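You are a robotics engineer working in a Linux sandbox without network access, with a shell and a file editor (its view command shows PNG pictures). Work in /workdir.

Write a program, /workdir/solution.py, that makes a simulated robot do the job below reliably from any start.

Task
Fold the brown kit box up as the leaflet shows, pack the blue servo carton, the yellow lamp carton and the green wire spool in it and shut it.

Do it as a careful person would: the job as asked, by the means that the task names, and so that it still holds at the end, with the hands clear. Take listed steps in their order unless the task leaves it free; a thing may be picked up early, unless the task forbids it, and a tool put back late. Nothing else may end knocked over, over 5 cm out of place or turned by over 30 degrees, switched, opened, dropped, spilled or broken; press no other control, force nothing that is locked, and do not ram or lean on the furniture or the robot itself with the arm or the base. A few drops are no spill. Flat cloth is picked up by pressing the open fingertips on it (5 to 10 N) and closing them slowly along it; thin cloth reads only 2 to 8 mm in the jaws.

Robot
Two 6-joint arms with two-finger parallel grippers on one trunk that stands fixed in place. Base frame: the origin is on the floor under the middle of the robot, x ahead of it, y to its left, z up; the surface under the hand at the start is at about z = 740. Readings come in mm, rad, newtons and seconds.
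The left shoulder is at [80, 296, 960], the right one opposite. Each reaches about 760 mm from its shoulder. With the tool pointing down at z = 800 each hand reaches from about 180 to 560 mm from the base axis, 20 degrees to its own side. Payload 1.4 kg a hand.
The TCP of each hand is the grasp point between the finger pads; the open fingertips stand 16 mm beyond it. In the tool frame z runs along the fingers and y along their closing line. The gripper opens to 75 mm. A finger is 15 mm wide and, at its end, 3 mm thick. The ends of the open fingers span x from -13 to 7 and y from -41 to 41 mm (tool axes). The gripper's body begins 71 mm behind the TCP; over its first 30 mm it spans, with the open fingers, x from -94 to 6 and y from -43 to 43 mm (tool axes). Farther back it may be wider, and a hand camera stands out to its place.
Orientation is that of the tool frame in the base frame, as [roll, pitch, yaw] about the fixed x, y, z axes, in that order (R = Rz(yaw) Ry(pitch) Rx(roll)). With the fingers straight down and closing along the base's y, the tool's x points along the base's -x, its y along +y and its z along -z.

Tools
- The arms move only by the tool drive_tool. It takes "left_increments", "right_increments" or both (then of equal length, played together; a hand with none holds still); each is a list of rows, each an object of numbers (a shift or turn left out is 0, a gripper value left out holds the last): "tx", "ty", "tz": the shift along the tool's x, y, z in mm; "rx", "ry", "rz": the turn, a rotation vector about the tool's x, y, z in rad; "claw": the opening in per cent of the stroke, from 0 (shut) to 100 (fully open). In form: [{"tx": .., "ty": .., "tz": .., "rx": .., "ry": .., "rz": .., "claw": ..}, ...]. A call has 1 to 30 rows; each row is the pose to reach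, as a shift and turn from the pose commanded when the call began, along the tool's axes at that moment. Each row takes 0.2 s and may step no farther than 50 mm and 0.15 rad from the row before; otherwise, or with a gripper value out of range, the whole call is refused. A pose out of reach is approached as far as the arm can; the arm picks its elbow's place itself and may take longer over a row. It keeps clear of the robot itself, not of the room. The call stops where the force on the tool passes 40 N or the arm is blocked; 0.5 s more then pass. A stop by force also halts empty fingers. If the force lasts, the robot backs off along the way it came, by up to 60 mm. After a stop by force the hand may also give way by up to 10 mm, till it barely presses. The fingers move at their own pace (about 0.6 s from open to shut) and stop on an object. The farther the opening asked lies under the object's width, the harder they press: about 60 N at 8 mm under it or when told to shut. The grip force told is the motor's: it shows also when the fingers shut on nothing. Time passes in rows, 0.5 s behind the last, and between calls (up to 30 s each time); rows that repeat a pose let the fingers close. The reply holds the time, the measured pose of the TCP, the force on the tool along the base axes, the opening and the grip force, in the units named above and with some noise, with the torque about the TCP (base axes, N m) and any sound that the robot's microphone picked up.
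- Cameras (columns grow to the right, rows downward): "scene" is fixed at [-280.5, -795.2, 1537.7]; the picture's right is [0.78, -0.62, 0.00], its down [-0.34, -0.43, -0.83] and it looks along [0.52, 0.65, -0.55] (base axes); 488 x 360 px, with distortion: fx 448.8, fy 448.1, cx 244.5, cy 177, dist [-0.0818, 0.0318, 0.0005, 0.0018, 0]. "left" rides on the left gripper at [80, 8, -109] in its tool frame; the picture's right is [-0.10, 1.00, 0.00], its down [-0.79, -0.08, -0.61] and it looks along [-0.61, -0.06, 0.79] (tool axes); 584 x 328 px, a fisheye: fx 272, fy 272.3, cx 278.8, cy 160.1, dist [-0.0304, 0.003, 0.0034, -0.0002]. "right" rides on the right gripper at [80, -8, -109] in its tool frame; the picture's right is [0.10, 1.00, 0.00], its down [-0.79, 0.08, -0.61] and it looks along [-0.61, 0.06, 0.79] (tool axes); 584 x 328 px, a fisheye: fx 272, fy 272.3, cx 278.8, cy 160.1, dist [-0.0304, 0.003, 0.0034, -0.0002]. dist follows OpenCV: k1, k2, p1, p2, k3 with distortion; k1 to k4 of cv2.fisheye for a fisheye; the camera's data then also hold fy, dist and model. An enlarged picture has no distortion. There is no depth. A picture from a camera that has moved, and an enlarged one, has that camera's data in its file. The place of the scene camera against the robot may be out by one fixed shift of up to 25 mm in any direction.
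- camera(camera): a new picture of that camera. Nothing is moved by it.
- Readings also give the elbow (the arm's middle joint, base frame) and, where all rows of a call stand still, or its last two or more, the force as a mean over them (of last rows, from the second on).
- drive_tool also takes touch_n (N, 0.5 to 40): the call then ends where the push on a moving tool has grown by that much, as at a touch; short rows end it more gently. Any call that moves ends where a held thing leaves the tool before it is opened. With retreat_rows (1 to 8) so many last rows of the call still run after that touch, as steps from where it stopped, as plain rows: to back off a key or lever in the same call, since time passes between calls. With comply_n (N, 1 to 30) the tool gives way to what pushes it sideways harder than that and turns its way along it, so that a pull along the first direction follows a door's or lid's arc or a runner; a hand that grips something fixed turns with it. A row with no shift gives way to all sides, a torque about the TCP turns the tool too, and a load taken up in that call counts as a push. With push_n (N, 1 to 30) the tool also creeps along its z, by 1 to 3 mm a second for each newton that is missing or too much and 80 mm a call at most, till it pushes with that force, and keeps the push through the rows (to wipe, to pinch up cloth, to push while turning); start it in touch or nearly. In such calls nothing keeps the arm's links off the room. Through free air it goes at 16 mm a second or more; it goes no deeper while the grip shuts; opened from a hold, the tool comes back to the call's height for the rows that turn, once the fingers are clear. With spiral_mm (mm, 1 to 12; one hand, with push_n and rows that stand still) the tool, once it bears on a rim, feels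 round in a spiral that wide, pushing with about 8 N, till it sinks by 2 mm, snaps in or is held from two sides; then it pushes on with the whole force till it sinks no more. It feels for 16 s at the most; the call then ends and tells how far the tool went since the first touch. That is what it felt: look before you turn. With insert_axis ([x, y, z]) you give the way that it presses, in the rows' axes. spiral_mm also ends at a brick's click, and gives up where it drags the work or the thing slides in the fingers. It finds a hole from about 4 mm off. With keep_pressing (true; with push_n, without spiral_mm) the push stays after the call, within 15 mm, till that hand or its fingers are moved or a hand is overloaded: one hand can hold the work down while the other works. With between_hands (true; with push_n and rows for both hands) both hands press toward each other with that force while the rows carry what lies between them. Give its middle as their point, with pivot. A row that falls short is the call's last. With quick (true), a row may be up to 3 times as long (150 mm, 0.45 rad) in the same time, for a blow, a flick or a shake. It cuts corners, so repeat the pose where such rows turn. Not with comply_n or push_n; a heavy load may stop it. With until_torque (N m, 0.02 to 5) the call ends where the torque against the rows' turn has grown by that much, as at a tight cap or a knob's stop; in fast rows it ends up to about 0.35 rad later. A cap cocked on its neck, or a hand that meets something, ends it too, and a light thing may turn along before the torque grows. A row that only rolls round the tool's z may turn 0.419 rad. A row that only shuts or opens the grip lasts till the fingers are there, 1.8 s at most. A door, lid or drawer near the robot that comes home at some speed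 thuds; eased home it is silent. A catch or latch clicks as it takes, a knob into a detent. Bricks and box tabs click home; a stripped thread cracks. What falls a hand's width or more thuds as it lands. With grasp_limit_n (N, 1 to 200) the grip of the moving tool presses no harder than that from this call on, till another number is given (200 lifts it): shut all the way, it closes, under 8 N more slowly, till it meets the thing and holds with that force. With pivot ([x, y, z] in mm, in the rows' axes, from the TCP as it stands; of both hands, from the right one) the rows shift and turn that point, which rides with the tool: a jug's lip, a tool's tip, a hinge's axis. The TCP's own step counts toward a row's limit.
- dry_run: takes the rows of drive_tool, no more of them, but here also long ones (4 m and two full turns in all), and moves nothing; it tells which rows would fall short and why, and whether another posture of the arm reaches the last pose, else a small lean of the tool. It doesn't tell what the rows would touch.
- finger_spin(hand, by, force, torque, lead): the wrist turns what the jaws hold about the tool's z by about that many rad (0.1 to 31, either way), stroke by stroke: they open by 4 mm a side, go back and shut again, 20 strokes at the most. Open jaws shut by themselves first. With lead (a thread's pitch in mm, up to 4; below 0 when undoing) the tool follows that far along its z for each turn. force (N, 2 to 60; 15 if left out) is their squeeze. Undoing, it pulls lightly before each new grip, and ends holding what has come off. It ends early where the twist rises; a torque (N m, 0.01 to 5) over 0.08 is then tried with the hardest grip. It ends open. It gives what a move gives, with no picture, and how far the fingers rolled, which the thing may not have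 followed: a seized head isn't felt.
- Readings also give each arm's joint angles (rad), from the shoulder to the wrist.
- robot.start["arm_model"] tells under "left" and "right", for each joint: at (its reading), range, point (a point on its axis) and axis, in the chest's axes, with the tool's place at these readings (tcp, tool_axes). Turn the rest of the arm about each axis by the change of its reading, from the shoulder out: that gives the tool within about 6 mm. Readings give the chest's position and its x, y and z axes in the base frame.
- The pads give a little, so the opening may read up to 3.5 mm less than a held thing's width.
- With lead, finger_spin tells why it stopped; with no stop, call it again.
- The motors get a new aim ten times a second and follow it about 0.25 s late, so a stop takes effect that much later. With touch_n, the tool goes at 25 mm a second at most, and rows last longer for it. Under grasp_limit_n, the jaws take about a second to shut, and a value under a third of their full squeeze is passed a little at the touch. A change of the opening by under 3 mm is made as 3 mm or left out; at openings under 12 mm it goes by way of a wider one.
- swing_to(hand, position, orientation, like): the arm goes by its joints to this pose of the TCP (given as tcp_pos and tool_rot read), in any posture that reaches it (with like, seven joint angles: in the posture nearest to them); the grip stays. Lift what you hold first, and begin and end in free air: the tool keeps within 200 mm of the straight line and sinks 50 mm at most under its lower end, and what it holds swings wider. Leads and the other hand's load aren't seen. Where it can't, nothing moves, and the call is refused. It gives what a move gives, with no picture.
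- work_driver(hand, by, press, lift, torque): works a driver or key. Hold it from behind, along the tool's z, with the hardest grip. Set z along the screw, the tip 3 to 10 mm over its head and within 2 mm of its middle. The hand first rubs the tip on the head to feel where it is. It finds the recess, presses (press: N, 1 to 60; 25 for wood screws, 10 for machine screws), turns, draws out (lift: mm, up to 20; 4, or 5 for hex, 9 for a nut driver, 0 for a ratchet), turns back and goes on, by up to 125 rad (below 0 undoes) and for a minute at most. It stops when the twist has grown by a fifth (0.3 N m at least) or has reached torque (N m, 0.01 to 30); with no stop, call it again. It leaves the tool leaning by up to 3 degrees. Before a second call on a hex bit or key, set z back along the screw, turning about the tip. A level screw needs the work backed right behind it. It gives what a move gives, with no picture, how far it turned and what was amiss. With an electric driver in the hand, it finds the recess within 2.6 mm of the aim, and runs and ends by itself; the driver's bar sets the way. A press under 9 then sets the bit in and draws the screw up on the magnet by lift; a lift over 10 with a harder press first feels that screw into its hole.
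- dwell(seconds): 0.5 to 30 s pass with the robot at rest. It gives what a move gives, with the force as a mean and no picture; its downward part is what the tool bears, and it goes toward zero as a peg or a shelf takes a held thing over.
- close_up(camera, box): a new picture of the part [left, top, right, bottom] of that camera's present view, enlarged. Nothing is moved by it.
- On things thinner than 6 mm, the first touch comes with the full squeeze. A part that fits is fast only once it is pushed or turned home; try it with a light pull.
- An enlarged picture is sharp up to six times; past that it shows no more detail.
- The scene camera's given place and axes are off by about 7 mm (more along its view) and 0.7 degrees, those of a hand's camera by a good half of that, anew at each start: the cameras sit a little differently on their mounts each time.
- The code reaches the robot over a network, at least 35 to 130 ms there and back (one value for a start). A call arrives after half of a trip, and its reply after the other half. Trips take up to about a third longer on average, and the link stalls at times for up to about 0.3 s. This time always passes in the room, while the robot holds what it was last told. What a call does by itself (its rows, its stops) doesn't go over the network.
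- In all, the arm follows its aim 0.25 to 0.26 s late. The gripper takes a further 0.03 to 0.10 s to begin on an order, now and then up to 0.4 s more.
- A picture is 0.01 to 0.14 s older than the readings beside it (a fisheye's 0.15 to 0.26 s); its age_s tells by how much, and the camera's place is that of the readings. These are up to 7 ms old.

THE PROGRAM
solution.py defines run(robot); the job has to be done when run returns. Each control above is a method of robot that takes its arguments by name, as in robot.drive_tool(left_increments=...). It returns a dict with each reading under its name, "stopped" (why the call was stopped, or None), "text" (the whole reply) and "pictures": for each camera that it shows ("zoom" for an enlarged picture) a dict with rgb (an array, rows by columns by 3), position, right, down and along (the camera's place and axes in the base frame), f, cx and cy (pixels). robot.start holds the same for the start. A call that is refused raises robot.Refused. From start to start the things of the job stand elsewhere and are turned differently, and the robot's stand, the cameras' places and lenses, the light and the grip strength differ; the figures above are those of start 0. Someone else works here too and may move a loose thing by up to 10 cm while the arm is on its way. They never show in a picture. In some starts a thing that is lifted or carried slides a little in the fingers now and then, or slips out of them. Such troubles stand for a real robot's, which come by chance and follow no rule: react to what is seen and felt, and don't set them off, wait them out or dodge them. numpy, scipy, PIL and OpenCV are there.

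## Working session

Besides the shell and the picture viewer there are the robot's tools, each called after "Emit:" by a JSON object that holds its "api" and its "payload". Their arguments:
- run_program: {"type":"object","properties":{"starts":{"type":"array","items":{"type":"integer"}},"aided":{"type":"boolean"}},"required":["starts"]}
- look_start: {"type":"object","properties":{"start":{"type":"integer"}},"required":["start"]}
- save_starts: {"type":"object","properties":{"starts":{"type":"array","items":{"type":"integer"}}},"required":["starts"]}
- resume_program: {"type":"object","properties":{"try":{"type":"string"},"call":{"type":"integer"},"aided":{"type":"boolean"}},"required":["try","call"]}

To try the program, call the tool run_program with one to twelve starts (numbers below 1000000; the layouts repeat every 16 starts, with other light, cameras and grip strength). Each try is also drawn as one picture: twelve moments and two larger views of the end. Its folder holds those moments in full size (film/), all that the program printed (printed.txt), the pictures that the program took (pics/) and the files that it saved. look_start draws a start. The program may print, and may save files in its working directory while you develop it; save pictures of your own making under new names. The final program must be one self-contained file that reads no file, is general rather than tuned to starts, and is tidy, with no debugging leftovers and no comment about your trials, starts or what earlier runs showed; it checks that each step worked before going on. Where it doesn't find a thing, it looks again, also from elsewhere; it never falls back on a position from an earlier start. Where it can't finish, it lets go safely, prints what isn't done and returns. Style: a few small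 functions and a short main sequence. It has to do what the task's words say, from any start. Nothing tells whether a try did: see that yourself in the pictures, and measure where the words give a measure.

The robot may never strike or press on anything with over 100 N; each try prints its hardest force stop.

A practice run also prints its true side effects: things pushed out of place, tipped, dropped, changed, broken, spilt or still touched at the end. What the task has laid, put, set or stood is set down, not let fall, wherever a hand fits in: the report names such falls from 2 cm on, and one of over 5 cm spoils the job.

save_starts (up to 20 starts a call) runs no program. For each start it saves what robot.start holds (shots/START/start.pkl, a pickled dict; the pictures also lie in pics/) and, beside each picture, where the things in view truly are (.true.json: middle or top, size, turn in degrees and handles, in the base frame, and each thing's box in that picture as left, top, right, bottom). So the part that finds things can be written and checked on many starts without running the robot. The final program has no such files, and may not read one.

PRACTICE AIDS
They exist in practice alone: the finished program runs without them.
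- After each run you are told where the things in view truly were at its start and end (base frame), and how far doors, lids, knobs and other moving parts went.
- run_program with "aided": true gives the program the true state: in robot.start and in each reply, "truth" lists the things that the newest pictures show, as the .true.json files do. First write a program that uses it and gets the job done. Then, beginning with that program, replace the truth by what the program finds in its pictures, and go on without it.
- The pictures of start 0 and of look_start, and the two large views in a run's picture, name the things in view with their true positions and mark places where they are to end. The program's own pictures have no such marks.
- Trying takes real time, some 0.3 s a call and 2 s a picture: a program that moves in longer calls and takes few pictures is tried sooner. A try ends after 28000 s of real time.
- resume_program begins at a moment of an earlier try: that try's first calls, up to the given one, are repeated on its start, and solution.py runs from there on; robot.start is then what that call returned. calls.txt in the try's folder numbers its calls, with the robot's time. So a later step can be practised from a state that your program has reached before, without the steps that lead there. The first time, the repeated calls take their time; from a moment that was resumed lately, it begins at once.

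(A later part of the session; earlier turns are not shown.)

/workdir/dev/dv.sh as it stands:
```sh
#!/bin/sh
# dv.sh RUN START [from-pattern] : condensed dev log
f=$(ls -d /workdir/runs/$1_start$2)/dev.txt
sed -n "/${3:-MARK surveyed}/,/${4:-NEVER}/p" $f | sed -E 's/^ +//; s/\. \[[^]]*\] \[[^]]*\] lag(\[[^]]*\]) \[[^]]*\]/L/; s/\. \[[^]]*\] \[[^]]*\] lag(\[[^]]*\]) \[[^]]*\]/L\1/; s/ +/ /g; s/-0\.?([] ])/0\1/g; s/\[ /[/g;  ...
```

```bash
cd /workdir; sed -n 1,270p dev/p6_fold.py
```

```text
# ---------------------------------------------------------------- sharing out the work and placing the box for it

DOWN = rot(Y, 180)
TIP = np.array([-1.0, 0.0, TIP_Z])
HOLD = -17.0 * Z
SIDES, RAISED = ("right side", "left side"), 21
EARS = ("left back ear", "right front ear", "right back ear", "left front ear")
STATIONS = {"right side": (410, -60, 155), "left side": (380, -60, 150), "left back ear": (400, -60, 148), "right front ear": (400, -60, 148),
            "right back ear": (400, -40, 210), "left front ear": (400, -40, 210), "inner wall": (400, -40, 180), "back wall": (400, -10, 180),
            "right lid wing": (425, 30, 52), "left lid wing": (425, -30, 128), "lid flap": (420, -30, 108), "lid": (410, -20, 175)}


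class Plan(NamedTuple):
    """Which hand does a piece of work, by which of its paths, and by which path the other hand holds the box."""
    merit: float = -np.inf
    hand: Hand = None
    path: int = 0
    hold: int = 0


def leanings(tilts):
    """Turns of the tool in which the fingers lean from straight down in all directions."""
    tilt, heading, roll = grid(tilts, np.arange(0, 360, 30), np.arange(0, 360, 30))
    keep = (tilt > 0) | (heading == 0)
    return (rot(rot(Z, heading) @ X, tilt) @ rot(Z, roll) @ DOWN)[keep]


def holding(rig, low=(-60, -55), high=(60, 55)):
    """The work of a hand that holds the base down somewhere in this part of it."""
    spots = np.c_[rig.random.uniform(low, high, (2000, 2)), np.full(2000, CARD)]
    holds = frame(spots, rig.random.choice(leanings((0, 10, 20, 29)), len(spots))) @ frame(-TIP)

    def stages_for(box):
        return [Stage(box, box.pose @ frame(70 * Z) @ holds), Stage(box, box.pose @ frame(2 * Z) @ holds, 0, HOLD)]

    return Work(stages_for, ["base", "table"], 2 + 2 * holds[:, 2, 2] + rig.random.uniform(0, 0.2, len(spots)))


def pair_up(hand, stages, paths, ease, cost, hold, best):
    """The best plan so far, or a better one in which a hand takes one of these paths while the other holds the box."""
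    holds = hold.stages_for(stages[0].box)
    holds[1] = holds[1]._replace(box=stages[-2].box)
    helps, steady = hand.other.shortlist(holds, hold.touched, hold.cost, margin=12)
    theirs = np.concatenate([hand.other.chain.balls(stage.pose[helps], stage.width) for stage in holds[1::3]], 1)
    for n, own in list(zip(paths, ease))[::1 + len(paths) // 40]:
        if not len(helps) or own - cost[n] < best.merit + 0.05:
            break
        balls = np.array([hand.chain.balls(stage.pose[n], stage.width) for stage in stages])
        joint = np.minimum(np.minimum(steady, own), (gap(balls[:, None], theirs).min(0) - 20) / 25)
        merit = np.where(joint > 0, joint - (1 - steady) / 4 - hold.cost[helps] - cost[n], -np.inf)
        best = Plan(merit.max(), hand, n, helps[merit.argmax()]) if merit.max() > best.merit else best
    return best


def share_out(rig, stages, work, hold=None, least=-np.inf):
    """The best plan for a piece of work, with more than the least merit; it is 1 where all is easy. With none, it names no hand."""
    best = Plan(least)
    for hand in rig.hands:
        paths, ease = hand.shortlist(stages, work.touched, work.cost, best.merit)
        if len(paths):
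            best = pair_up(hand, stages, paths, ease, work.cost, hold, best) if hold else Plan(ease[0] - work.cost[paths[0]], hand, paths[0])
    return best


def place_of(box):
    return np.r_[box.pose[:2, 3], (yaw_of(box.pose) + 90) % 360 - 90]


def room_at(rig, places):
    """How far the box would be from other things and from tipping off the table at these places (x, y, yaw), and how far it would hang over."""
    box, poses = rig.box.at(np.eye(4)), level(*np.moveaxis(places, -1, 0), TABLE_Z)
    frames = np.array([*box.frames.values()])[EDGE_PANEL[::4]]
    rim = (frames[:, :3, :3] @ EDGE_POINT[::4, :, None])[..., 0] + frames[:, :3, 3]
    points = apply(poses, rim)
    free = distances([block for name, block in rig.things.items() if name not in ("table", *rig.packed)], points).min((-1, -2))
    return np.minimum(free, rig.inland(apply(poses, (-40 * Y, 60 * Y))).min(-1) - 25), (-rig.inland(points[..., rim[:, 2] < 8, :])).max(-1).clip(0)


def way_to(rig, place):
    """Places by which the box can slide to a place without meeting anything; None if there are none."""
    start = place_of(rig.box)
    least = min(12, room_at(rig, start)[0] - 1)
    for trial in range(150):
        count = (trial > 0) + (trial > 50)
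        bends = start + (place - start) * np.sort(rig.random.uniform(0, 1, (count, 3)), 0) + min(trial / 50, 1) * rig.random.normal(0, (60, 60, 10), (count, 3))
        stops = np.array([start, *bends, place])
        if room_at(rig, np.linspace(stops[:-1], stops[1:], 12))[0].min() > least:
            return stops[1:]
    return None


def better_way(rig, work, hold, station, merit):
    """The way to a place near the station where a piece of work has more than this merit; None if there is none."""
    offsets = rig.random.normal(0, (45, 70, 20), (600, 3)) * np.linspace(0, 2, 600)[:, None]
    free, overhang = room_at(rig, station + offsets)
    cost = norm(offsets / (250, 350, 130), axis=1) + overhang / 800 + (50 - free).clip(0) / 120
    stages, best = work.stages_for(rig.box), None
    for judged, n in enumerate([n for n in np.argsort(cost) if free[n] > 14][:200]):
        pose = level(*(station + offsets[n]), TABLE_Z)
        moved = [stage._replace(box=stage.box.at(pose), pose=pose @ inv(rig.box.pose) @ stage.pose) for stage in stages]
        plan = share_out(rig, moved, work, hold, max(merit, -1.5))
        way = way_to(rig, station + offsets[n]) if plan.hand else None
        if way is not None:
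            best, merit = way, plan.merit + 0.1
        if best is not None and merit > 0.5 - judged / 80:
            break
    return best


def arrange(rig, work, hold, panel):
    """Plan a piece of work on a panel. Where the box stands badly for it, it is slid toward the panel's station first;
    failing that, items are put aside, and then the station's mirror image is tried."""
    x, y, yaw = STATIONS[" ".join({"left": "right", "right": "left"}.get(word, word) for word in panel.split())]
    stations = sorted(np.array([STATIONS[panel], (x, -y, 180 - yaw)]), key=lambda station: abs(station[2] - place_of(rig.box)[2]))
    slid, moved = 0 if max(rig.box.angles[name] for name in SIDES) > 45 else 3, []
    while stations:
        plan = share_out(rig, work.stages_for(rig.box), work, hold)
        poor = plan.merit < (-0.3 if not slid else -9)
        way = better_way(rig, work, hold, stations[0], plan.merit + 0.3) if poor and slid < 3 else None
        print('  plan', where(rig.box.pose), round(plan.merit, 2), plan.hand and plan.hand.side, 'way', way if way is None else way.round().tolist())
        if way is not None:
            slid += 1
            all(slide(rig, place) for place in way)
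        elif plan.hand:
            return plan
        elif not clear_round(rig, stations[0], moved):
            stations.pop(0)
    raise Trouble("the work is out of reach")


def take_place(rig, work, plan):
    """The hand goes to its first stage and looks; gives its path as the box then stands."""
    first = work.path(rig.box, plan.path)[0]
    plan.hand.travel(first.pose, first.width)
    confirm(plan.hand)
    return work.path(rig.box, plan.path)


def take_over(rig, work, plan):
    """One hand works alone; gives that hand and its path."""
    plan.hand.other.park()
    return plan.hand, take_place(rig, work, plan)


def take_places(rig, work, hold, panel):
    """One hand holds the box down and the other goes to its first stage; gives that hand, its path and the rest of the holder's."""
    plan = arrange(rig, work, hold, panel)
    hand, helper = plan.hand, plan.hand.other
    if gap(hand.balls(), helper.balls(np.array([stage.pose for stage in hold.path(rig.box, plan.hold)[:2]]))).min() < 40:
        hand.park()
    above, on, *rest = take_place(rig, hold, Plan(0, helper, plan.hold))
    helper.drive(helper.plan(above.pose) + helper.plan(frame(12 * Z) @ on.pose) + helper.plan(frame(-2 * Z) @ on.pose, step=8)
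                 + helper.plan(helper.goal, force=HOLD, point=TIP))
    if apply(helper.pose(), TIP)[2] > apply(on.pose, TIP)[2] + 5:
        raise Trouble("the holding hand came down on something")
    print('  hold', helper.side, apply(inv(rig.box.pose) @ helper.pose(), (6, 0, TIP_Z)), (inv(rig.box.pose) @ helper.pose())[:3, 2].round(2).tolist())
    first, *stages = take_place(rig, work, plan)
    hand.move(first.pose)
    print('  work', hand.side, (inv(rig.box.pose) @ stages[0].pose)[:3, [0, 2, 3]].T.round(2).tolist())
    return hand, stages, rest


def leave(hand, *poses):
    """Take the working hand away by these poses, then the holding one."""
    helper = hand.other
    hand.drive([row for pose in poses for row in hand.plan(pose)], others=helper.plan(helper.goal, force=HOLD, point=TIP))
    helper.move(helper.goal, frame(70 * Z) @ helper.goal)


# ---------------------------------------------------------------- moves of one hand

def set_of(peak):
    """The angle that a crease springs back to."""
    return 0.6 * np.maximum(peak - 13, 0)


def low_corner(turns):
    """The tool's x of the fingertips' lower corner."""
    return -1 - 7 * np.sign(turns[..., 2, 0].round(3))


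def pry(rig, name):
    """One finger holds the card down, the other takes a flap's edge, and the hand tilts."""
    print('PRY', name)
    tabs = name == "inner wall"
    edge = apply(inv(Box(rig.box.pose).frame(name)) @ rig.box.frame(name), (BOUNDS[name][1][0] - 3 * tabs, 0, -CARD / 2))
    back, press, flat = min(70.5 - edge[0], 32), -19 * Z, edge[2] < 1.5
    wide, narrow = 75, edge[0] + back
    along, lean, side, tilt = grid(np.linspace(-1, 1, 7) * (20 if tabs else 58), np.arange(-36, 37, 6), (1, -1), (42, 35, 28, 21))
    turns = rot(X, lean) @ rot(Z, 90 * side) @ DOWN

    def tips(width):
        return np.c_[low_corner(turns), side * (width / 2 + 1.5), 0 * side + TIP_Z]

    def poses(box, width, slope, height=0):
        inner = frame((-back, 0, CARD / 2 + height) + np.multiply.outer(along, Y), rot(-Y, slope) @ turns)
        return Box(box.pose).frame(name) @ inner @ frame(-tips(width))

    def stages_for(box):
        return [Stage(box, poses(box, wide, -2, max(edge[2], 0) + 45), wide), Stage(box, poses(box, wide, -2), wide, press),
                Stage(box.folded({name: 60}), poses(box, narrow, tilt), wide)]

    lying = ["table", name, *(panel for panel in PANELS if rig.box.frame(panel)[2, 2] > 0.7)]
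    work = Work(stages_for, lying, abs(lean) / 70 + abs(along) / 400 + (42 - tilt) / 50)
    plan = arrange(rig, work, None, name if name in SIDES else "inner wall")
    hand, (above, on, _) = take_over(rig, work, plan)
    box, n, grip = rig.box, plan.path, 12 if flat else 8
    tip = tips(narrow)[n]
    between = tip * (1, 0.5 if flat else 0.8, 1)
    print('  along', along[n], 'lean', lean[n], 'side', side[n], 'tilt', tilt[n])
    rows = hand.plan(above.pose) + hand.plan(frame(8 * Z) @ on.pose) + hand.plan(on.pose, step=8)
    rows += hand.plan(on.pose, force=press, point=between) + hand.plan(poses(box, narrow, -2)[n], narrow, press, between)
    if hand.drive(rows + hand.plan(hand.goal, 0, press, between)[-1:] * 2, grip):
        trace(hand, 'squeezed')
        hand.move(poses(box, narrow - 4, tilt)[n], force=press, point=tip, step=35, grip=grip)
        trace(hand, 'tilted')
    rows = hand.plan(hand.goal @ frame((tips(narrow - 4) - tips(wide))[n]), wide, press / 4, tip)
    hand.drive(rows + hand.plan(poses(box, wide, tilt / 2, 25)[n]) + hand.plan(poses(box, wide, -2, 75)[n], step=30))
    crease = "wall top" if tabs else name
    review(hand, {crease: box.angles[crease] + 9})


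def finger_points(opening):
    """Points on the fingers' outer edges, in the tool frame."""
    z = np.arange(TIP_Z, -45, -3)
    x, y = np.interp(z, *FINGER_SLOPE) + 1.8 * (z > 15), 0.95 + np.interp(z, *FINGER_THICKNESS)
    return np.vstack([np.c_[a + 0 * z, s * (b + opening / 2), z] for a, b in ((FINGER_EDGE_X, y), (x, y / 2 + 1.5)) for s in (1, -1)])


def carrying(rig, name, peak=0, shift=np.zeros(3)):
    """The work of pinching a side and turning it to a peak angle, or of sliding the box by it by a shift (x, y, yaw)."""
    (low, high), random, rest, count = BOUNDS[name], rig.random, rig.box.angles[name], 4000
    tips = random.uniform((8, low[1] + 10, 0), (high[0] - 10, high[1] - 10, 0), (count, 3))
    least, most = (87, 89) if rig.locked else (min(rest, 89), min(rest + 48, 91))
    lean, hold = random.uniform((-60, least), (60, most), (count, 2)).T
    grips = frame(tips, rot(Z, lean) @ rot(Y, -90) @ rot(Z, random.choice((90, 270), count))) @ frame(-TIP)
    short = np.radians(hold - rest)
    around = frame(np.c_[high[0] * (np.cos(short) - 1), 0 * short, np.minimum(10 - high[0] * np.sin(short), 0)]) @ grips
    keep = apply(rig.box.frame(name, hold) @ around, finger_points(44))[..., 2].min(1) > TABLE_Z + 0.5
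    hold, grips, around = hold[keep], grips[keep], around[keep]

    def stages_for(box):
        states = [box.at(level(*(place_of(box) + share * shift), TABLE_Z)) for share in np.linspace(0, 1, 4)]
        held = [(state, np.maximum(hold, peak * share)) for state, share in zip(states, (0, 0.7, 0.85, 1))] + [(states[-1], hold)]
        first, last, left = box.frame(name, hold), states[-1].frame(name, hold), states[-1].folded({name: hold.mean()})
        ways = [(frame(up * Z), frame(back * X)) for up, back in ((40, 28), (0, 28), (0, 0))]
        return [*(Stage(box, up @ first @ back @ around, 44) for up, back in ways),
                *(Stage(state.folded({name: angle.mean()}), state.frame(name, angle) @ grips, CARD) for state, angle in held),
                *(Stage(left, up @ last @ back @ grips, 36) for up, back in ways[::-1])]

    cost = abs(lean) / 150 + tips[:, 0] / 200 + (tips[:, 0] - 29).clip(0) / 10
    return Work(stages_for, [name, "table"], cost[keep] + (hold - rest) / 100)


def carry(rig, name, work, plan, rest):
    """Do a work of carrying, after which the side should rest at this angle."""
    hand, (above, near, around, *held, opened, clear, away) = take_over(rig, work, plan)
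    hand.move(above.pose, near.pose, around.pose)
    hand.drive(linger(hand.plan(around.pose, 20), 1) + hand.plan(held[0].pose, 0, step=12) + hand.plan(held[0].pose, 0)[-1:] * 3)
    trace(hand, f'pinched {name} {apply(inv(truth(rig).frame(name)) @ held[0].pose, TIP)} {(inv(rig.box.pose) @ held[0].pose)[:3, 2].round(2).tolist()}')
    done = hand.move(*(stage.pose for stage in held), force=-3 * Z)
    trace(hand, 'carried')
    if not done:
        rig.doubt[name] = UNSEEN
        raise Trouble("the box cannot be carried by its side")
    hand.drive(linger(hand.plan(opened.pose, opened.width), 2) + hand.plan(clear.pose) + hand.plan(away.pose))
    rig.box = away.box.folded(rig.locked)
    review(hand, {} if rig.locked else {name: rest})
```

```bash
cd /workdir; sed -n 270,520p dev/p6_fold.py; cat dev/p7_lid.py
```

```text
    review(hand, {} if rig.locked else {name: rest})


def slide(rig, place):
    """Take the box by a raised side and slide it to a place, in as many goes as that needs; False if no hand can."""
    for _ in range(6):
        way = place - place_of(rig.box)
        if norm(way / (1, 1, 0.5)) < 14:
            break
        for share in np.array([1, 0.5, 0.3]) / np.ceil(abs(way[2]) / 70 + 0.01):
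            works = [(name, carrying(rig, name, shift=share * way)) for name in SIDES if rig.box.angles[name] > 45]
            plan, name, work = max(((share_out(rig, work.stages_for(rig.box), work), name, work) for name, work in works), key=lambda option: option[0].merit)
            if plan.merit > 0:
                break
        if not plan.hand:
            return False
        print('SLIDE', (share * way).round(), name, plan.hand.side, round(plan.merit, 2))
        carry(rig, name, work, plan, rig.box.angles[name])
        if share > 0.9:
            break
    return True


def turn_up(rig, name):
    """Pinch a side that has been pried up and turn it past upright."""
    print('TURN', name)
    work = carrying(rig, name, 115)
    carry(rig, name, work, arrange(rig, work, None, name), 53)


def ease_of_turning(rig, name):
    """The merit of turning a side up where the box stands, once it has been pried."""
    pried = copy(rig)
    pried.box = rig.box if rig.box.angles[name] > RAISED else rig.box.folded({name: 30})
    work = carrying(pried, name, 115)
    return share_out(rig, work.stages_for(pried.box), work).merit


# ---------------------------------------------------------------- moves of two hands

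FRONT = ("front wall", "wall top", "inner wall")
LOCKED = dict.fromkeys((*FRONT, *SIDES, "right front ear", "left front ear"), 89.5)
SPRUNG = [{**dict.fromkeys(LOCKED, 86), **dict(zip(FRONT, angles))} for angles in ((52, 45, 62), (52, 48, 35), (52, 48, 8), (15, 42, 15))]


def from_above(stages):
    """The stages, led by two in which the hand comes down to the first."""
    box, poses, width, _ = stages[0]
    return [Stage(box, frame(height * Z) @ poses, width) for height in (55, 10)] + stages


def bend(hand, stages, most, hold=HOLD, share=0.7, slack=np.inf):
    """Follow the stages against the card's spring, adding force up to the most where the hand falls short; False if it gets stuck.

    The other hand presses down and holds against the push."""
    helper, extra = hand.other, np.zeros(3)
    anchor = apply(helper.pose(), TIP)
    for _, pose, width, force in stages:
        for _ in range(2):
            rows = hand.plan(frame((apply(helper.pose(), TIP) - anchor) * (1, 1, 0)) @ pose, width, force + extra, TIP, step=15)
            against = helper.plan(helper.goal, force=hold - (force + extra) * (share, share, 0), point=TIP)
            if not hand.drive(rows, others=against) and "held thing" not in (hand.rig.reply["stopped"] or ""):
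                return False
            lag = apply(hand.goal, TIP) - apply(hand.pose(), TIP)
            trace(hand, f'{force @ rig_axes(hand)} {extra @ rig_axes(hand)} lag{lag @ rig_axes(hand)} {(apply(helper.pose(), TIP) - anchor) @ rig_axes(hand)}')
            extra = extra + 0.5 * hand.shortfall(TIP)
            extra *= min(1, most / (norm(extra) + 1e-9))
            if norm(lag) < 6 or norm(extra) > 0.99 * most:
                break
        if hand.opening() > width + 4.5:
            hand.drive(linger(hand.plan(hand.goal, width, force + extra, TIP), 3))
        if norm(lag) > slack or hand.opening() > width + 4.5:
            return False
    return True


def touching(box, name, spots, turns):
    """Poses with these turns in which the shut fingers, their tip led toward spots (x, y, 0) of a panel, first touch its outer face.

    Also gives by how much their shaft, 10 mm or more above the tip, meets the panel before the tip does."""
    panel, (low, high) = box.frame(name), BOUNDS[name]
    fingers = (finger_points(0) - TIP) @ np.swapaxes(turns, -1, -2)
    local = spots[:, None] + fingers @ panel[:3, :3]
    depth = np.where(((local[..., :2] > low[:2] - 4) & (local[..., :2] < high[:2] + 4)).all(-1), local[..., 2], -50)
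    back = depth.max(-1).clip(0)
    poses = frame(apply(panel, spots - np.multiply.outer(back + CARD / 2, Z)), turns) @ frame(-TIP)
    return poses, np.where(fingers[..., 2] > 10, depth, -50).max(-1) - np.where(fingers[..., 2] < 5, depth, -50).max(-1)


def push(rig, name, peak, touch, spring, cost):
    """Push a panel round to a peak angle with the shut fingers, hold it there and let it come back.

    The touch gives the fingers' poses for a state of the box, the spring the card's force for an angle and a strain."""
    rest = rig.box.angles[name]

    def stages_for(box):
        angles = (rest - 20, *np.linspace(rest + 20, peak - 12, int((peak - rest) / 25)), peak)
        return from_above([Stage(box.folded({name: max(angle, rest)}), touch(box.folded({name: angle})), 0,
                                 box.frame(name, angle)[:3, 2] * spring(angle, max(angle - max(rest, set_of(angle)), 0))) for angle in angles])

    hand, stages, _ = take_places(rig, Work(stages_for, [name, PANELS[name][0]], cost - cost.min()), holding(rig), name)
    back = [pose for box, pose, *_ in stages[1:] if box.angles[name] > 50][::-1] if bend(hand, stages, 3) else [hand.goal]
    rig.ask("dwell", seconds=6 if peak > 120 else 0.5)
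    trace(hand, 'held')
    leave(hand, *back, frame(60 * Z) @ back[-1])
    ears = {ear: -35 for ear in EARS if PANELS[ear][0] == name and rig.box.angles[ear] < 20}
    review(hand, {**{side: 88 for side in SIDES if side == PANELS[name][0]}, name: 90, **ears})


def push_side(rig, name, peak):
    print('PUSH', name, peak)
    turns, inward = leanings((0, 10, 20, 30)), Box(np.eye(4)).frame(name, 90)[:3, 2]
    push(rig, name, peak, lambda box: touching(box, name, np.tile(36 * X, (len(turns), 1)), box.pose[:3, :3] @ turns)[0],
         lambda angle, strain: 0.1 * strain + 0.78 * max(angle - 136, 0), 2 * norm(turns[:, :, 2] - unit(inward - 2.5 * Z), axis=1))


def push_ear(rig, name):
    """The hand turns along with the ear, so that the fingers touch it with their tip alone."""
    print('PUSH', name)
    turns, (far, height, follow) = rig.random.choice(leanings((0, 10, 20, 30)), 9000), rig.random.uniform((40, -6, 0), (46, 8, 0.9), (9000, 3)).T
    spots = np.c_[far, height * np.sign(rig.box.frame(name)[2, 1]), 0 * far]

    def touch(box):
        return touching(box, name, spots, rot(-box.frame(name)[:3, 1], follow * (box.angles[name] - 80)) @ box.pose[:3, :3] @ turns)

    cost, side = (height + 6) / 100 + follow / 5, [rig.box.blocks()[PANELS[name][0]]]
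    for angle in np.linspace(rig.box.angles[name], 160, 6):
        poses, overhang = touch(rig.box.folded({name: angle}))
        cost += (overhang + 1).clip(0) / 14 + (4 - distances(side, apply(poses, finger_points(0))).min((1, 2))).clip(0) / 5
    turns, spots, follow, cost = (each[np.argsort(cost)[:2000]] for each in (turns, spots, follow, cost))
    push(rig, name, 162, lambda box: touch(box)[0], lambda angle, strain: 0.03 * strain, cost)


def twist(rig, name, peak):
    """Pinch a wing or the flap, turn it round its crease to a peak angle, and hold it there."""
    print('TWIST', name, peak)
    (low, high), random = BOUNDS[name], rig.random
    tips, lean = random.uniform((12, low[1], 0), (high[0], high[1], 0), (9000, 3)), random.uniform(-125, 125, 9000)
    grips = frame(tips, rot(Z, lean) @ rot(Y, -90) @ rot(Z, random.choice((90, 270), 9000))) @ frame(-TIP)
    outline = OUTLINES[name][:, :2].astype(np.float32)
    inside = np.array([[cv2.pointPolygonTest(outline, p[:2], True) for p in apply(grip, (TIP, TIP - 14 * Z, TIP - 42 * Z))] for grip in grips])
    grips = grips[(inside[:, 0] > 10) & (inside[:, 1] > 5) & (inside[:, 2] < 0) & (grips[:, :3, 2] @ rig.box.frame(name)[2, :3] < 0.3)]
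    fingers = apply(inv(rig.box.frame("lid")) @ rig.box.frame(name, peak) @ grips, finger_points(CARD))
    cramped = (CARD / 2 + 3 - np.where(fingers[..., 0] < BOUNDS["lid"][1][0], fingers[..., 2], 50).min(1)).clip(0)
    last, planned = max(set_of(peak), rig.box.angles[name]), min(peak, 138)

    def stages_for(box):
        rest = box.angles[name]
        steps = [(rest, 50, 45), (rest, 0, 45), *((a, 0, 0) for a in np.linspace(rest, planned, 5)), (last, 0, 25), (last, 55, 25)]
        return [Stage(box.folded({name: angle}), box.frame(name, angle) @ grips @ frame(-back * Z), width) for angle, back, width in steps]

    hold = holding(rig, (-50, -55), (50, 10))
    hand, (around, pinched, *_, opened, away), _ = take_places(rig, Work(stages_for, [name, *BACK], cramped / 4), hold, name)
    grip = inv(pinched.box.frame(name)) @ pinched.pose
    hand.drive(hand.plan(around.pose) + hand.plan(pinched.pose, 15) + hand.plan(pinched.pose, 0)[-1:] * 3)
    trace(hand, f'pinched {apply(grip, TIP)} {grip[:3, 2]} {apply(inv(truth(rig).frame(name)) @ hand.pose(), TIP)}')
    hand.move(*(rig.box.frame(name, angle) @ grip for angle in np.linspace(rig.box.angles[name], peak, 8)))
    rig.ask("dwell", seconds=6 if peak > 130 else 0.5)
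    trace(hand, 'held')
    hand.move(*(rig.box.frame(name, angle) @ grip for angle in np.linspace(peak, last, 4)))
    hand.drive(linger(hand.plan(opened.pose, opened.width), 2))
    leave(hand, away.pose)
    review(hand, {**({"lid flap": 5} if "wing" in name else {}), "lid": rig.box.angles["lid"], name: last})


# Creases of the front wall, the wall top and the inner wall; where the leading fingertip is, from the front wall's crease
# toward the lid and upward; the fingers' tilt and opening; the push toward the lid and upward.
RAISE = (((0, 26, 2), (-112, 7), 42, 0, (0, 0)), ((0, 26, 2), (-84, 8), 42, 0, (0, 0)),
         ((8, 40, 6), (-68, 26), 44, 0, (1.5, 0.7)), ((18, 45, 8), (-57, 47), 46, 0, (2, 1)),
         ((35, 47, 8), (-38, 63), 50, 25, (2, 1)), ((52, 48, 8), (-15, 70), 54, 50, (1.5, 0)),
         ((66, 52, 9), (3, 70), 55, 46, (1.5, -1.8)), ((75, 54, 9), (12, 70), 54, 44, (2, -2.5)),
         ((83, 54, 9), (19, 69), 52, 42, (3.5, -3)), ((90, 54, 9), (25, 67), 50, 41, (5, -4)), ((90, 54, 9), (26, 65), 48, 40, (4, -6)))
WRAP = (((89, 64, 14), (29, 59), 42, 39, (2.5, -7)), ((89, 92, 17), (30, 46), 31, 38, (1.5, -8)),
        ((89, 98, 26), (33, 36), 17, 37, (0, -9)), ((89, 98, 36), (33, 29), 8, 36, (-1, -9)),
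        ((89, 98, 48), (30, 23), 3, 32, (0, -9)), ((89, 95, 64), (23, 17), 0, 25, (0, -9)),
        ((90, 82, 83), (16, 14), 0, 17, (0, -6)), ((90, 80, 100), (3, 12), 0, 0, (0, -3)))


def squeeze(hand, pose):
    """Pinch the inner wall to the front wall, then ease the grip while pressing down, till the tabs click."""
    for lower in range(4):
        hand.drive(linger(hand.plan(frame(-lower * Z) @ pose, 0), 8))
        trace(hand, f'squeezed')
        if hand.opening() < 11:
            break
        hand.drive(linger(hand.plan(frame(-(lower + 1) * Z) @ pose, hand.opening() + 12), 3))
    for grip, down in ((13, 18), (10, 20), (8, 18), (6, 12)):
        if not hand.rig.clicks:
            hand.drive(linger(hand.plan(pose, 0, -down * Z, TIP), 10), grip)
            trace(hand, f'eased {grip}')


def roll_front(rig):
    """Push the front wall up, roll its top over the ears and squeeze the inner wall down till its tabs click."""
    print('ROLL')
    along, lean, side = grid((-15, 0, 15), np.arange(-32, 33, 4), (1, -1))

    def stages_for(box):
        stages = []
        for angles, (y, z), tilt, width, force in RAISE + WRAP:
            turns = rot(X, tilt) @ rot(Y, lean) @ rot(Z, 90 + 90 * side) @ DOWN
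            tips = np.c_[low_corner(turns), -side * (width / 2 + 3 * (sum(angles) < 170)), 0 * side + TIP_Z]
            poses = box.pose @ frame((0, y - 81.5, z) + np.multiply.outer(along, X), turns) @ frame(-tips)
            stages.append(Stage(box.folded(dict(zip(FRONT, angles))), poses, width, box.pose[:3, :3] @ (0, *force)))
        return from_above(stages)

    work = Work(stages_for, ["table", *FRONT, "right front ear", "left front ear"], abs(lean) / 30 + abs(along) / 100)
    hand, stages, _ = take_places(rig, work, holding(rig), "inner wall")
    if bend(hand, stages[:len(RAISE) + 2], 6) and bend(hand, stages[len(RAISE) + 2:-1], 9):
        squeeze(hand, stages[-1].pose)
    hand.drive(linger(hand.plan(hand.goal, max(hand.opening() + 8, 30)), 2))
    leave(hand, frame(90 * Z) @ hand.goal)
    rig.locked, rig.box = {}, rig.box.folded(SPRUNG[1])
    if tell_apart(hand, LOCKED, *SPRUNG) is LOCKED:
        rig.locked = LOCKED
    else:
        rig.clicks = 0
    review(hand, {name: rig.box.angles[name] for name in SIDES})


def seat_front(rig):
    """Press on the wall top, so that the tabs go all the way home."""
    print('SEAT')
    turns = leanings((0, 10))
    spots = np.c_[rig.random.uniform(-30, 30, len(turns)), np.tile((-77.5, 51), (len(turns), 1))]

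    def stages_for(box):
        return from_above([Stage(box, box.pose @ frame(spots, turns) @ frame(-TIP), 0, -20 * Z)])

    work = Work(stages_for, FRONT, 3 * (1 + turns[:, 2, 2]) + abs(turns[:, 1, 1]))
    hand, (above, near, on) = take_over(rig, work, arrange(rig, work, None, "inner wall"))
    hand.move(above.pose, near.pose)
    hand.drive(hand.plan(on.pose, step=8) + linger(hand.plan(frame(-2 * Z) @ on.pose, force=on.force, point=TIP), 5))
    trace(hand, 'seated')
    hand.move(on.pose, above.pose)
    review(hand, {name: rig.box.angles[name] for name in EARS if "back" in name})


# ---------------------------------------------------------------- the lid

BACK, WINGS = ("back wall", "lid", "lid flap"), ("right lid wing", "left lid wing")
SHUT, STUCK, AJAR = (dict(zip(BACK, angles)) for angles in ((90, 90, 90), (87, 80, 88), (50, 45, 55)))


def raise_lid(rig):
    """Slip the shut fingers under the flap and push the lid and the back wall up."""
    print('RAISE LID')
    along, tilt, lean, side = grid((-30, 0, 30), (46, 52, 58), np.arange(-40, 41, 5), (1, -1))
    turns = rot(X, -tilt) @ rot(Y, lean) @ rot(Z, 90 + 90 * side) @ DOWN
    tips = np.c_[low_corner(turns), 0 * side, 0 * side + TIP_Z]

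    def stages_for(box):
        stages, sag = [], [min(box.angles[name], 0) for name in BACK[:2]]
        for wall, lid, spot, under, force in ((*sag, 212, -10, 0), (*sag, 184, -7.5, 0), (5, 3, 172, 2, 0.3), (10, 14, 160, 4, 0.5), (12, 30, 135, 4, 0.7),
                                              (12, 43, 90, 4, 0.7), (12, 52, 45, 4, 0.7), (14, 52, 8, 4, 1), (32, 40, 6, 4, 3), (52, 34, 6, 4, 4),
                                              (72, 32, 6, 4, 4.5), (91, 32, 6, 4, 6)):
            bent = box.folded({"back wall": wall, "lid": lid})
            tip = apply(inv(box.pose) @ bent.frame("lid"), (spot, 0, -under))
            poses = box.pose @ frame(tip + np.multiply.outer(along, X), turns) @ frame(-tips)
            stages.append(Stage(bent, poses, 0, force * bent.frame("lid", lid * (spot > 20))[:3, 2]))
        return from_above(stages)

    work = Work(stages_for, ["table", *BACK], abs(lean) / 80 + abs(along) / 150 + abs(tilt - 55) / 40)
    hand, stages, _ = take_places(rig, work, holding(rig, (-50, -55), (50, 0)), "back wall")
    bend(hand, stages, 3)
    rig.ask("dwell", seconds=6)
    trace(hand, 'held')
    leave(hand, frame(rig.box.pose[:3, :3] @ (0, 130, 10)) @ hand.goal)
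    review(hand, {"back wall": 40, "lid": 23, **{name: 88 for name in EARS if "back" in name}})


def lowering():
    """The work of the hand behind the lid: one finger pushes it over near its hinge, the other comes to rest on the back wall."""
    along, lean, side = grid((-30, 0, 30), np.arange(-30, 31, 5), (1, -1))

    def stages_for(box):
        wall, lid, stages = box.angles["back wall"], box.angles["lid"], []
        for angles, off, tilt, width, force in (((wall, lid), 45, 58, 10, 0), ((wall, lid), 12, 58, 10, 0), ((wall / 2 + 45, lid * 0.75 + 13), 0, 55, 20, 1.5),
                                                ((90, lid / 2 + 26), 0, 50, 36, 3.5), ((90, lid / 4 + 41), 0, 47, 38, 4.5),
                                                ((90, 52), 0, 45, 38, 5), ((90, 62), 0, 45, 38, 5.5)):
            bent = box.folded({"back wall": angles[0], "lid": max(angles[1], lid)})
            turns = rot(X, -tilt) @ rot(Y, lean) @ rot(Z, 90 + 90 * side) @ DOWN
            tips = np.c_[low_corner(turns), side * (width / 2 + 1.5), 0 * side + TIP_Z]
            tip = apply(inv(box.pose) @ bent.frame("lid"), (30, 0, -CARD / 2)) + off * Y
            poses = box.pose @ frame(tip + np.multiply.outer(along, X), turns) @ frame(-tips)
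            stages.append(Stage(bent, poses, width, force * bent.frame("lid")[:3, 2]))
        return stages

    return Work(stages_for, BACK, abs(lean) / 60 + abs(along) / 150)


def tucking():
    """The work of the hand in front: it holds the front wall down, straddles the flap's crease, leads the flap in and presses the lid."""
    along, lean, side = grid((-30, 0, 30), np.arange(-35, 36, 5), (1, -1))

    def stages_for(box):
        flap = box.angles["lid flap"]

        def stage(state, tip, tilt, width, force=(0, 0, 0)):
            turns = rot(X, tilt) @ rot(Y, lean) @ rot(Z, 90 + 90 * side) @ DOWN
            tips = np.c_[low_corner(turns), -side * (width / 2 + 1), 0 * side + TIP_Z]
            return Stage(state, box.pose @ frame(np.add(tip, np.multiply.outer(along, X)), turns) @ frame(-tips), width, box.pose[:3, :3] @ force)

        def straddle(lid, angle, loose=0, tilt=None, down=1):
            bent = box.folded(dict(zip(BACK, (90, max(lid, min(box.angles["lid"], 77)), angle))))
            panels = [inv(box.pose) @ bent.frame(name) for name in BACK[1:]]
            top, front = apply(panels[0], (131, 0, -CARD / 2)), apply(panels[1], (24, 0, -CARD / 2))
            _, y, z = top - front
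            force = -0.11 * (angle - flap) * panels[0][:3, 0] * (tilt is None) - down * Z
            return stage(bent, top, np.degrees(np.arctan2(z, y)) if tilt is None else tilt, np.hypot(y, z) + loose, force)

        closing, tucked, shut = (box.folded(dict(zip(BACK, angles))) for angles in ((90, 50), (90, 80, 95), (90, 90, 90)))
        return [stage(box, (0, -78, 121), 30, 0), stage(closing, (0, -78, 53), 30, 0, HOLD), stage(closing, (0, -110, 75), 30, 0),
                stage(closing, (0, -100, 170), 15, 10), stage(closing, (0, -10, 175), 5, 46), straddle(52, flap, 4, 5, 0), straddle(62, flap, 2, 5),
                straddle(65, flap + 14), straddle(66, flap / 2 + 64), straddle(68, 116), straddle(73, 116), straddle(80, 112),
                stage(tucked, (0, -70, 112), 30, 36), stage(tucked, (0, -50, 95), 10, 0), stage(tucked, (0, -50, 70), 10, 0, -Z),
                stage(shut, (0, -50, 51), 10, 0, -1.5 * Z)]

    return Work(stages_for, [*FRONT, "lid", "lid flap"], abs(lean) / 70 + abs(along) / 150)


def shut_lid(rig):
    """Push the lid over till its wings are inside, tuck the flap in and press the lid home; False if the wings caught on the sides."""
    print('SHUT')
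    hand, stages, tuck = take_places(rig, lowering(), tucking(), "lid")
    helper, behind = hand.other, rig.box.pose[:3, :3] @ (0, -2, -5)
    bend(hand, stages, 3)
    helper.drive(helper.plan(helper.goal) + [row for stage in tuck[:2] for row in helper.plan(stage.pose, stage.width)])
    rig.box, rig.doubt["lid"] = rig.box.folded({"back wall": 89, "lid": 50}), UNSEEN
    observe(helper)
    entered, home = rig.box.angles["lid"] > 45, False
    if entered:
        helper.move(tuck[2].pose, width=tuck[2].width)
        if bend(helper, tuck[3:-4], 4, behind, 1, 16) and bend(helper, tuck[-4:], 6, behind, 1, 12):
            rig.ask("dwell", seconds=4)
            home = apply(helper.pose(), TIP)[2] < TABLE_Z + 59
        trace(helper, f'pressed {home}')
    hand.move(hand.goal, hand.goal @ frame(-60 * Z))
    helper.move(frame(10 * Z) @ helper.goal @ frame(-60 * Z), width=helper.width + 10)
    state = tell_apart(helper, SHUT if home else STUCK, AJAR)
    if state is SHUT:
        rig.locked = rig.locked | SHUT
    else:
        review(helper, state)
    return entered
```

```bash
cd /workdir; dev/dv.sh 071 0 "MARK packed" | cut -c1-330 | head -90
```

```text
MARK packed 1489.7 (408,-17,175) fw90 wt90 iw90 bw38 l26 lf56 rs90 rfe90 rbe93 rlw86 ls90 lfe90 lbe90 llw85
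SHUT
plan (408,-17,175) 0.54 right
see118 l t1494 146/19 (406,-18,175) T (410,-21,174) wt94 iw85  ;hold left [-1.7 -77.3 53.3] [-0.18, 0.49, -0.85]
see119 r t1500 41/0 (406,-18,175) T (410,-21,174) wt94 iw85  ;work right [[1.0, -0.0, 0.0], [-0.0, -0.85, -0.53], [1.0, 163.22, 60.7]]
L w10 wt94 iw85
L w20 wt94 iw85 bw66 l29
L w36 wt94 iw85 bw90 l39
L w39 wt94 iw85 bw90 l41
L w39 wt94 iw85 bw91 l41
L w39 wt94 iw85 bw91 l41
L w39 wt94 iw85 bw91 l41 lbe94
see120 l t1513 108/6 (406,-14,175) l43 T (412,-14,175) wt94 iw85 lbe94 
see121 l t1522 117/25 (408,4,174) bw53 l30 T (412,2,175) wt94 iw85 
apart [47. 102.]
see122 l t1526 125/50 (410,5,175) bw53 l31 lf72 lbe93 T (412,2,175) wt94 iw85 lf56 | amiss lf
see123 l t1536 132/64 (409,5,174) bw47 l27 lf79 T (412,2,175) wt94 iw85 lf56 | amiss l
see124 r t1547 97/9 (408,6,175) bw45 l29 rlw86 T (412,2,175) wt94 iw85 
TWIST right lid wing 158
plan (408,6,175) -2.83 right
see125 l t1563 112/28 (409,5,175) T (412,2,175) wt94 iw85  ;hold left [4.1 -45.9 5.6] [-0.09, 0.15, -0.99]
see126 r t1575 97/18 (409,6,175) T (412,2,175) wt94 iw85 | amiss b rs ;work right [[-0.06, 0.93, -0.36], [0.0, -0.36, -0.93], [88.25, 141.52, 169.85]] ;. pinched [16.4 29.8 0] [0.1 -1. 0.] [-79. 7.4 4.9] wt94 iw85 l74 lf92 ;. held wt94 iw85 l74 lf94
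see127 r t1600 106/51 (412,4,175) l-56 rlw62 T (412,1,174) wt94 iw85 l74 lf57 rlw86 | amiss bw l rlw llw
SAYS 1613.7 right hand out of reach, approached as far as the arm can: row 16 (row 16: the arm would meet the robot's body; short by 34.0 mm and 0.087 rad)
see128 r t1618 191/40 (411,-1,175) bw14 l40 lf53 rlw83 T (412,1,174) wt94 iw85 lf57 
see129 l t1632 198/32 (409,4,174) lf56 T (412,1,174) wt94 iw85 | amiss iw
TWIST left lid wing 158
plan (409,4,174) -0.98 right way [[433.0, -34.0, 129.0]]
SLIDE [24. -39. -45.] right side left 0.96
see130 l t1652 134/86 (408,5,175) T (412,1,174) wt94 iw85 | amiss l rlw ;. pinched right side [8.7 -13.3 -3.] [-0.02, 0.01, -1.0] w2 wt94 iw85 ;. carried w2 wt94 iw85
see131 l t1664 90/2 (428,-27,131) l34 T (428,-31,130) wt94 iw85 
plan (428,-27,131) 0.02 right
see132 l t1671 187/29 (426,-28,131) T (428,-31,130) wt94 iw85  ;hold left [31.7 -36. 4.6] [-0.42, 0.23, -0.88]
see133 r t1678 205/38 (425,-28,131) T (428,-31,131) wt94 iw85 lf57 | amiss iw llw ;work right [[0.06, 0.99, 0.12], [0.05, 0.12, -0.99], [-90.12, 161.37, 117.26]] ;. pinched [24.4 1.2 0.] [-0.7 0.7 0.] [24.7 1.8 1.9] w2 wt94 iw85 lf57 ;. held w2 wt94 iw85 lf33 llw155
see134 r t1704 153/63 (426,-27,131) lf8 T (428,-32,130) wt94 iw85 lf44 | amiss iw bw
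TWIST lid flap 108
plan (426,-27,131) -inf None way [[464.0, -47.0, 112.0]]
SLIDE [37. -20. -18.] left side right 0.95
see135 r t1723 143/13 (424,-28,131) T (428,-32,130) wt94 iw85 lf44 | amiss iw ;. pinched left side [11.8 -44. 0.1] [0.05, 0.02, -1.0] w2 wt94 iw85 lf44 ;. carried w2 wt94 iw85 lf44
see136 r t1735 85/20 (462,-42,112) T (464,-42,112) wt94 iw85 bw14 lf44 | amiss iw
plan (462,-42,112) 0.68 left
see137 r t1742 73/1 (463,-39,112) T (464,-42,112) wt94 iw85 lf44  ;hold right [-26.8 -41.8 2.3] [-0.15, -0.08, -0.98]
see138 l t1754 70/24 (461,-37,112) lf11 T (464,-41,112) wt94 iw85 lf44 | amiss lf ;work left [[0.75, -0.36, -0.56], [-0.66, -0.41, -0.63], [58.69, 242.78, 151.49]] ;. pinched [15.1 -47.3 0.] [-0.7 0.7 0.] [-4.9 -68.7 -9.7] wt94 iw85 l38 lf78 ;. held wt94 iw85 lf57
see139 l t1775 268/20 (459,-41,113) fw87 bw5 l37 lf54 T (464,-44,113) wt94 iw85 bw14 
SHUT
plan (459,-41,113) -inf None
plan (459,-41,113) -inf None
TROUBLE the work is out of reach
see140 r t1790 75/9 (461,-41,114) T (464,-44,113) wt94 iw85 
SHUT
plan (461,-41,114) -inf None
plan (461,-41,114) -inf None
TROUBLE the work is out of reach
see141 l t1804 127/14 (458,-42,113) T (464,-44,113) wt94 iw85 | amiss iw
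SHUT
plan (458,-42,113) -inf None
plan (458,-42,113) -inf None
TROUBLE the work is out of reach
SAYS 1814.1 right hand out of reach, approached as far as the arm can: row 2 (row 2: joint 4 at its end (1 is at the shoulder); short by 9.0 mm and 0.0 rad)
see142 r t1819 91/4 (460,-41,114) T (464,-44,113) wt94 iw85 
SHUT
plan (460,-41,114) -inf None
plan (460,-41,114) -inf None
TROUBLE the work is out of reach
SAYS 1826.5 right hand out of reach, approached as far as the arm can: row 5 (row 5: joint 4 at its end (1 is at the shoulder); short by 16.0 mm and 0.0 rad)
see143 l t1830 140/14 (458,-42,114) T (464,-44,113) wt94 iw85 | amiss iw
TROUBLE shutting the lid
MARK end 1831.5 (458,-42,114) fw90 wt90 iw90 bw6 l36 lf54 rs90 rfe90 rbe95 rlw85 ls90 lfe90 lbe92 llw86
```

```bash
cd /workdir; sed -n '/^def observe/,$p' dev/p5_see.py
```

```text
def observe(hand):
    """Look from where the hand is and correct what is known of the box, if the view shows it well; gives the fit."""
    rig, view = hand.rig, hand.view()
    fit = make_out(rig, view, rig.box)
    log_view(hand, view, fit)
    if fit.good:
        rig.doubt = doubts_left(rig, fit)
        rig.box = fit.box.folded({name: rig.box.angles[name] for name in CREASES if rig.doubt[name] > 10} | rig.locked)
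    return fit


def confirm(hand):
    """Look once more before touching the box, which someone may have moved."""
    planned, fit = hand.rig.box.pose, observe(hand)
    off = log6(inv(planned) @ hand.rig.box.pose)
    if norm(off[:2]) > 15 or abs(off[5]) > 0.09 or sum(fit.misses) > 1.2 * sum(fit.matches) + 25:
        raise Trouble("the box is not where it was")


def information(sight, box):
    """How much a view would tell of the box's pose, its creases and the camera's pose."""
    *_, size, on_card, shift = visible_edges(sight, box)
    shift = shift / (edge_noise(size, on_card) * (2 + on_card))[:, None]
    return shift.T @ shift


def viewpoints(hand, targets, near, far, margin):
    """Free poses from which the hand's camera looks at one of the targets, and their joint angles."""
    random, count = hand.rig.random, 1200
    targets = random.choice(targets, count)
    turns = rot(random.normal(size=(count, 3)), random.uniform(0, 35, count)) @ hand.pointing(targets, *random.uniform((-15, -120), (55, 120), (count, 2)).T)[:, :3, :3]
    poses = frame(targets, turns) @ frame(-apply(hand.mount, np.outer(random.uniform(near, far, count), (0, -0.28, 0.96))))
    q, room = hand.chain.solve(poses)
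    poses = poses[(room > 0.15) & (q[:, 2] < 2.4)]
    poses = poses[np.minimum(hand.clearance(poses, hand.width, hand.rig.box), gap(hand.chain.balls(poses, hand.width), hand.other.balls()) - 25) > margin]
    return poses, hand.chain.solve(poses)[0]


def face(hand, names, elsewhere):
    """Go where the box's pose and the named creases show best, if wanted away from where the hand is."""
    rig, chosen = hand.rig, [0, 1, 2, *(3 + CREASES.index(name) for name in names)]

    def doubt_left(pose):
        left = np.diag(inv(information(hand.sight(pose), rig.box) + np.diag(doubts(rig) ** -2.0)))
        return left[chosen].sum() ** 0.5

    poses, q = viewpoints(hand, [apply(rig.box.frame(name), np.mean(BOUNDS[name], 0)) for name in ("base", *names)], 190, 340, 25)
    way = abs(q - hand.chain.solve(hand.goal)[0]).max(-1)
    options = [(doubt_left(poses[n]) + 0.4 * way[n], n) for n in np.flatnonzero(way > 0.3 * elsewhere)[:50]]
    if options:
        hand.travel(poses[min(options)[1]])


def inspect(hand, *names):
    """Look at the box from the best places until its pose and the named creases are known well."""
    rig = hand.rig
    for attempt in range(6):
        if attempt:
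            hand = hand.other if attempt % 2 == 0 else hand
            hand.other.park()
            rig.doubt.update({name: UNSEEN + 4 * attempt for name in names if rig.doubt[name] > 7})
        face(hand, names, attempt > 0)
        if observe(hand).good and all(rig.doubt[name] < 4.5 + 0.5 * attempt for name in names):
            return
    raise Trouble("the box cannot be made out")


def tell_apart(hand, *states):
    """Which of these sets of angles the box shows best, looking from several places if that is not plain."""
    rig, merits = hand.rig, np.zeros(len(states))
    rig.doubt = {name: 6 if name in states[0] else 3 for name in CREASES}
    for attempt in range(4):
        face(hand, [*states[0]][:3], attempt > 0)
        view = hand.view()
        fits = [make_out(rig, view, rig.box.folded(state), 3) for state in states]
        log_view(hand, view, max(fits, key=lambda fit: fit.merit))
        merits += [fit.merit for fit in fits]
        print('  apart', merits)
        if merits.max() - np.sort(merits)[-2] > 40:
            break
    rig.box = fits[merits.argmax()].box
    return states[merits.argmax()]


def review(hand, angles):
    """Note the angles that a move should have left, and look how they are."""
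    rig = hand.rig
    rig.box = rig.box.folded(angles | rig.locked)
    rig.doubt = {name: UNSEEN if name in angles else max(rig.doubt[name], 3) for name in CREASES}
    inspect(hand, *angles)
```

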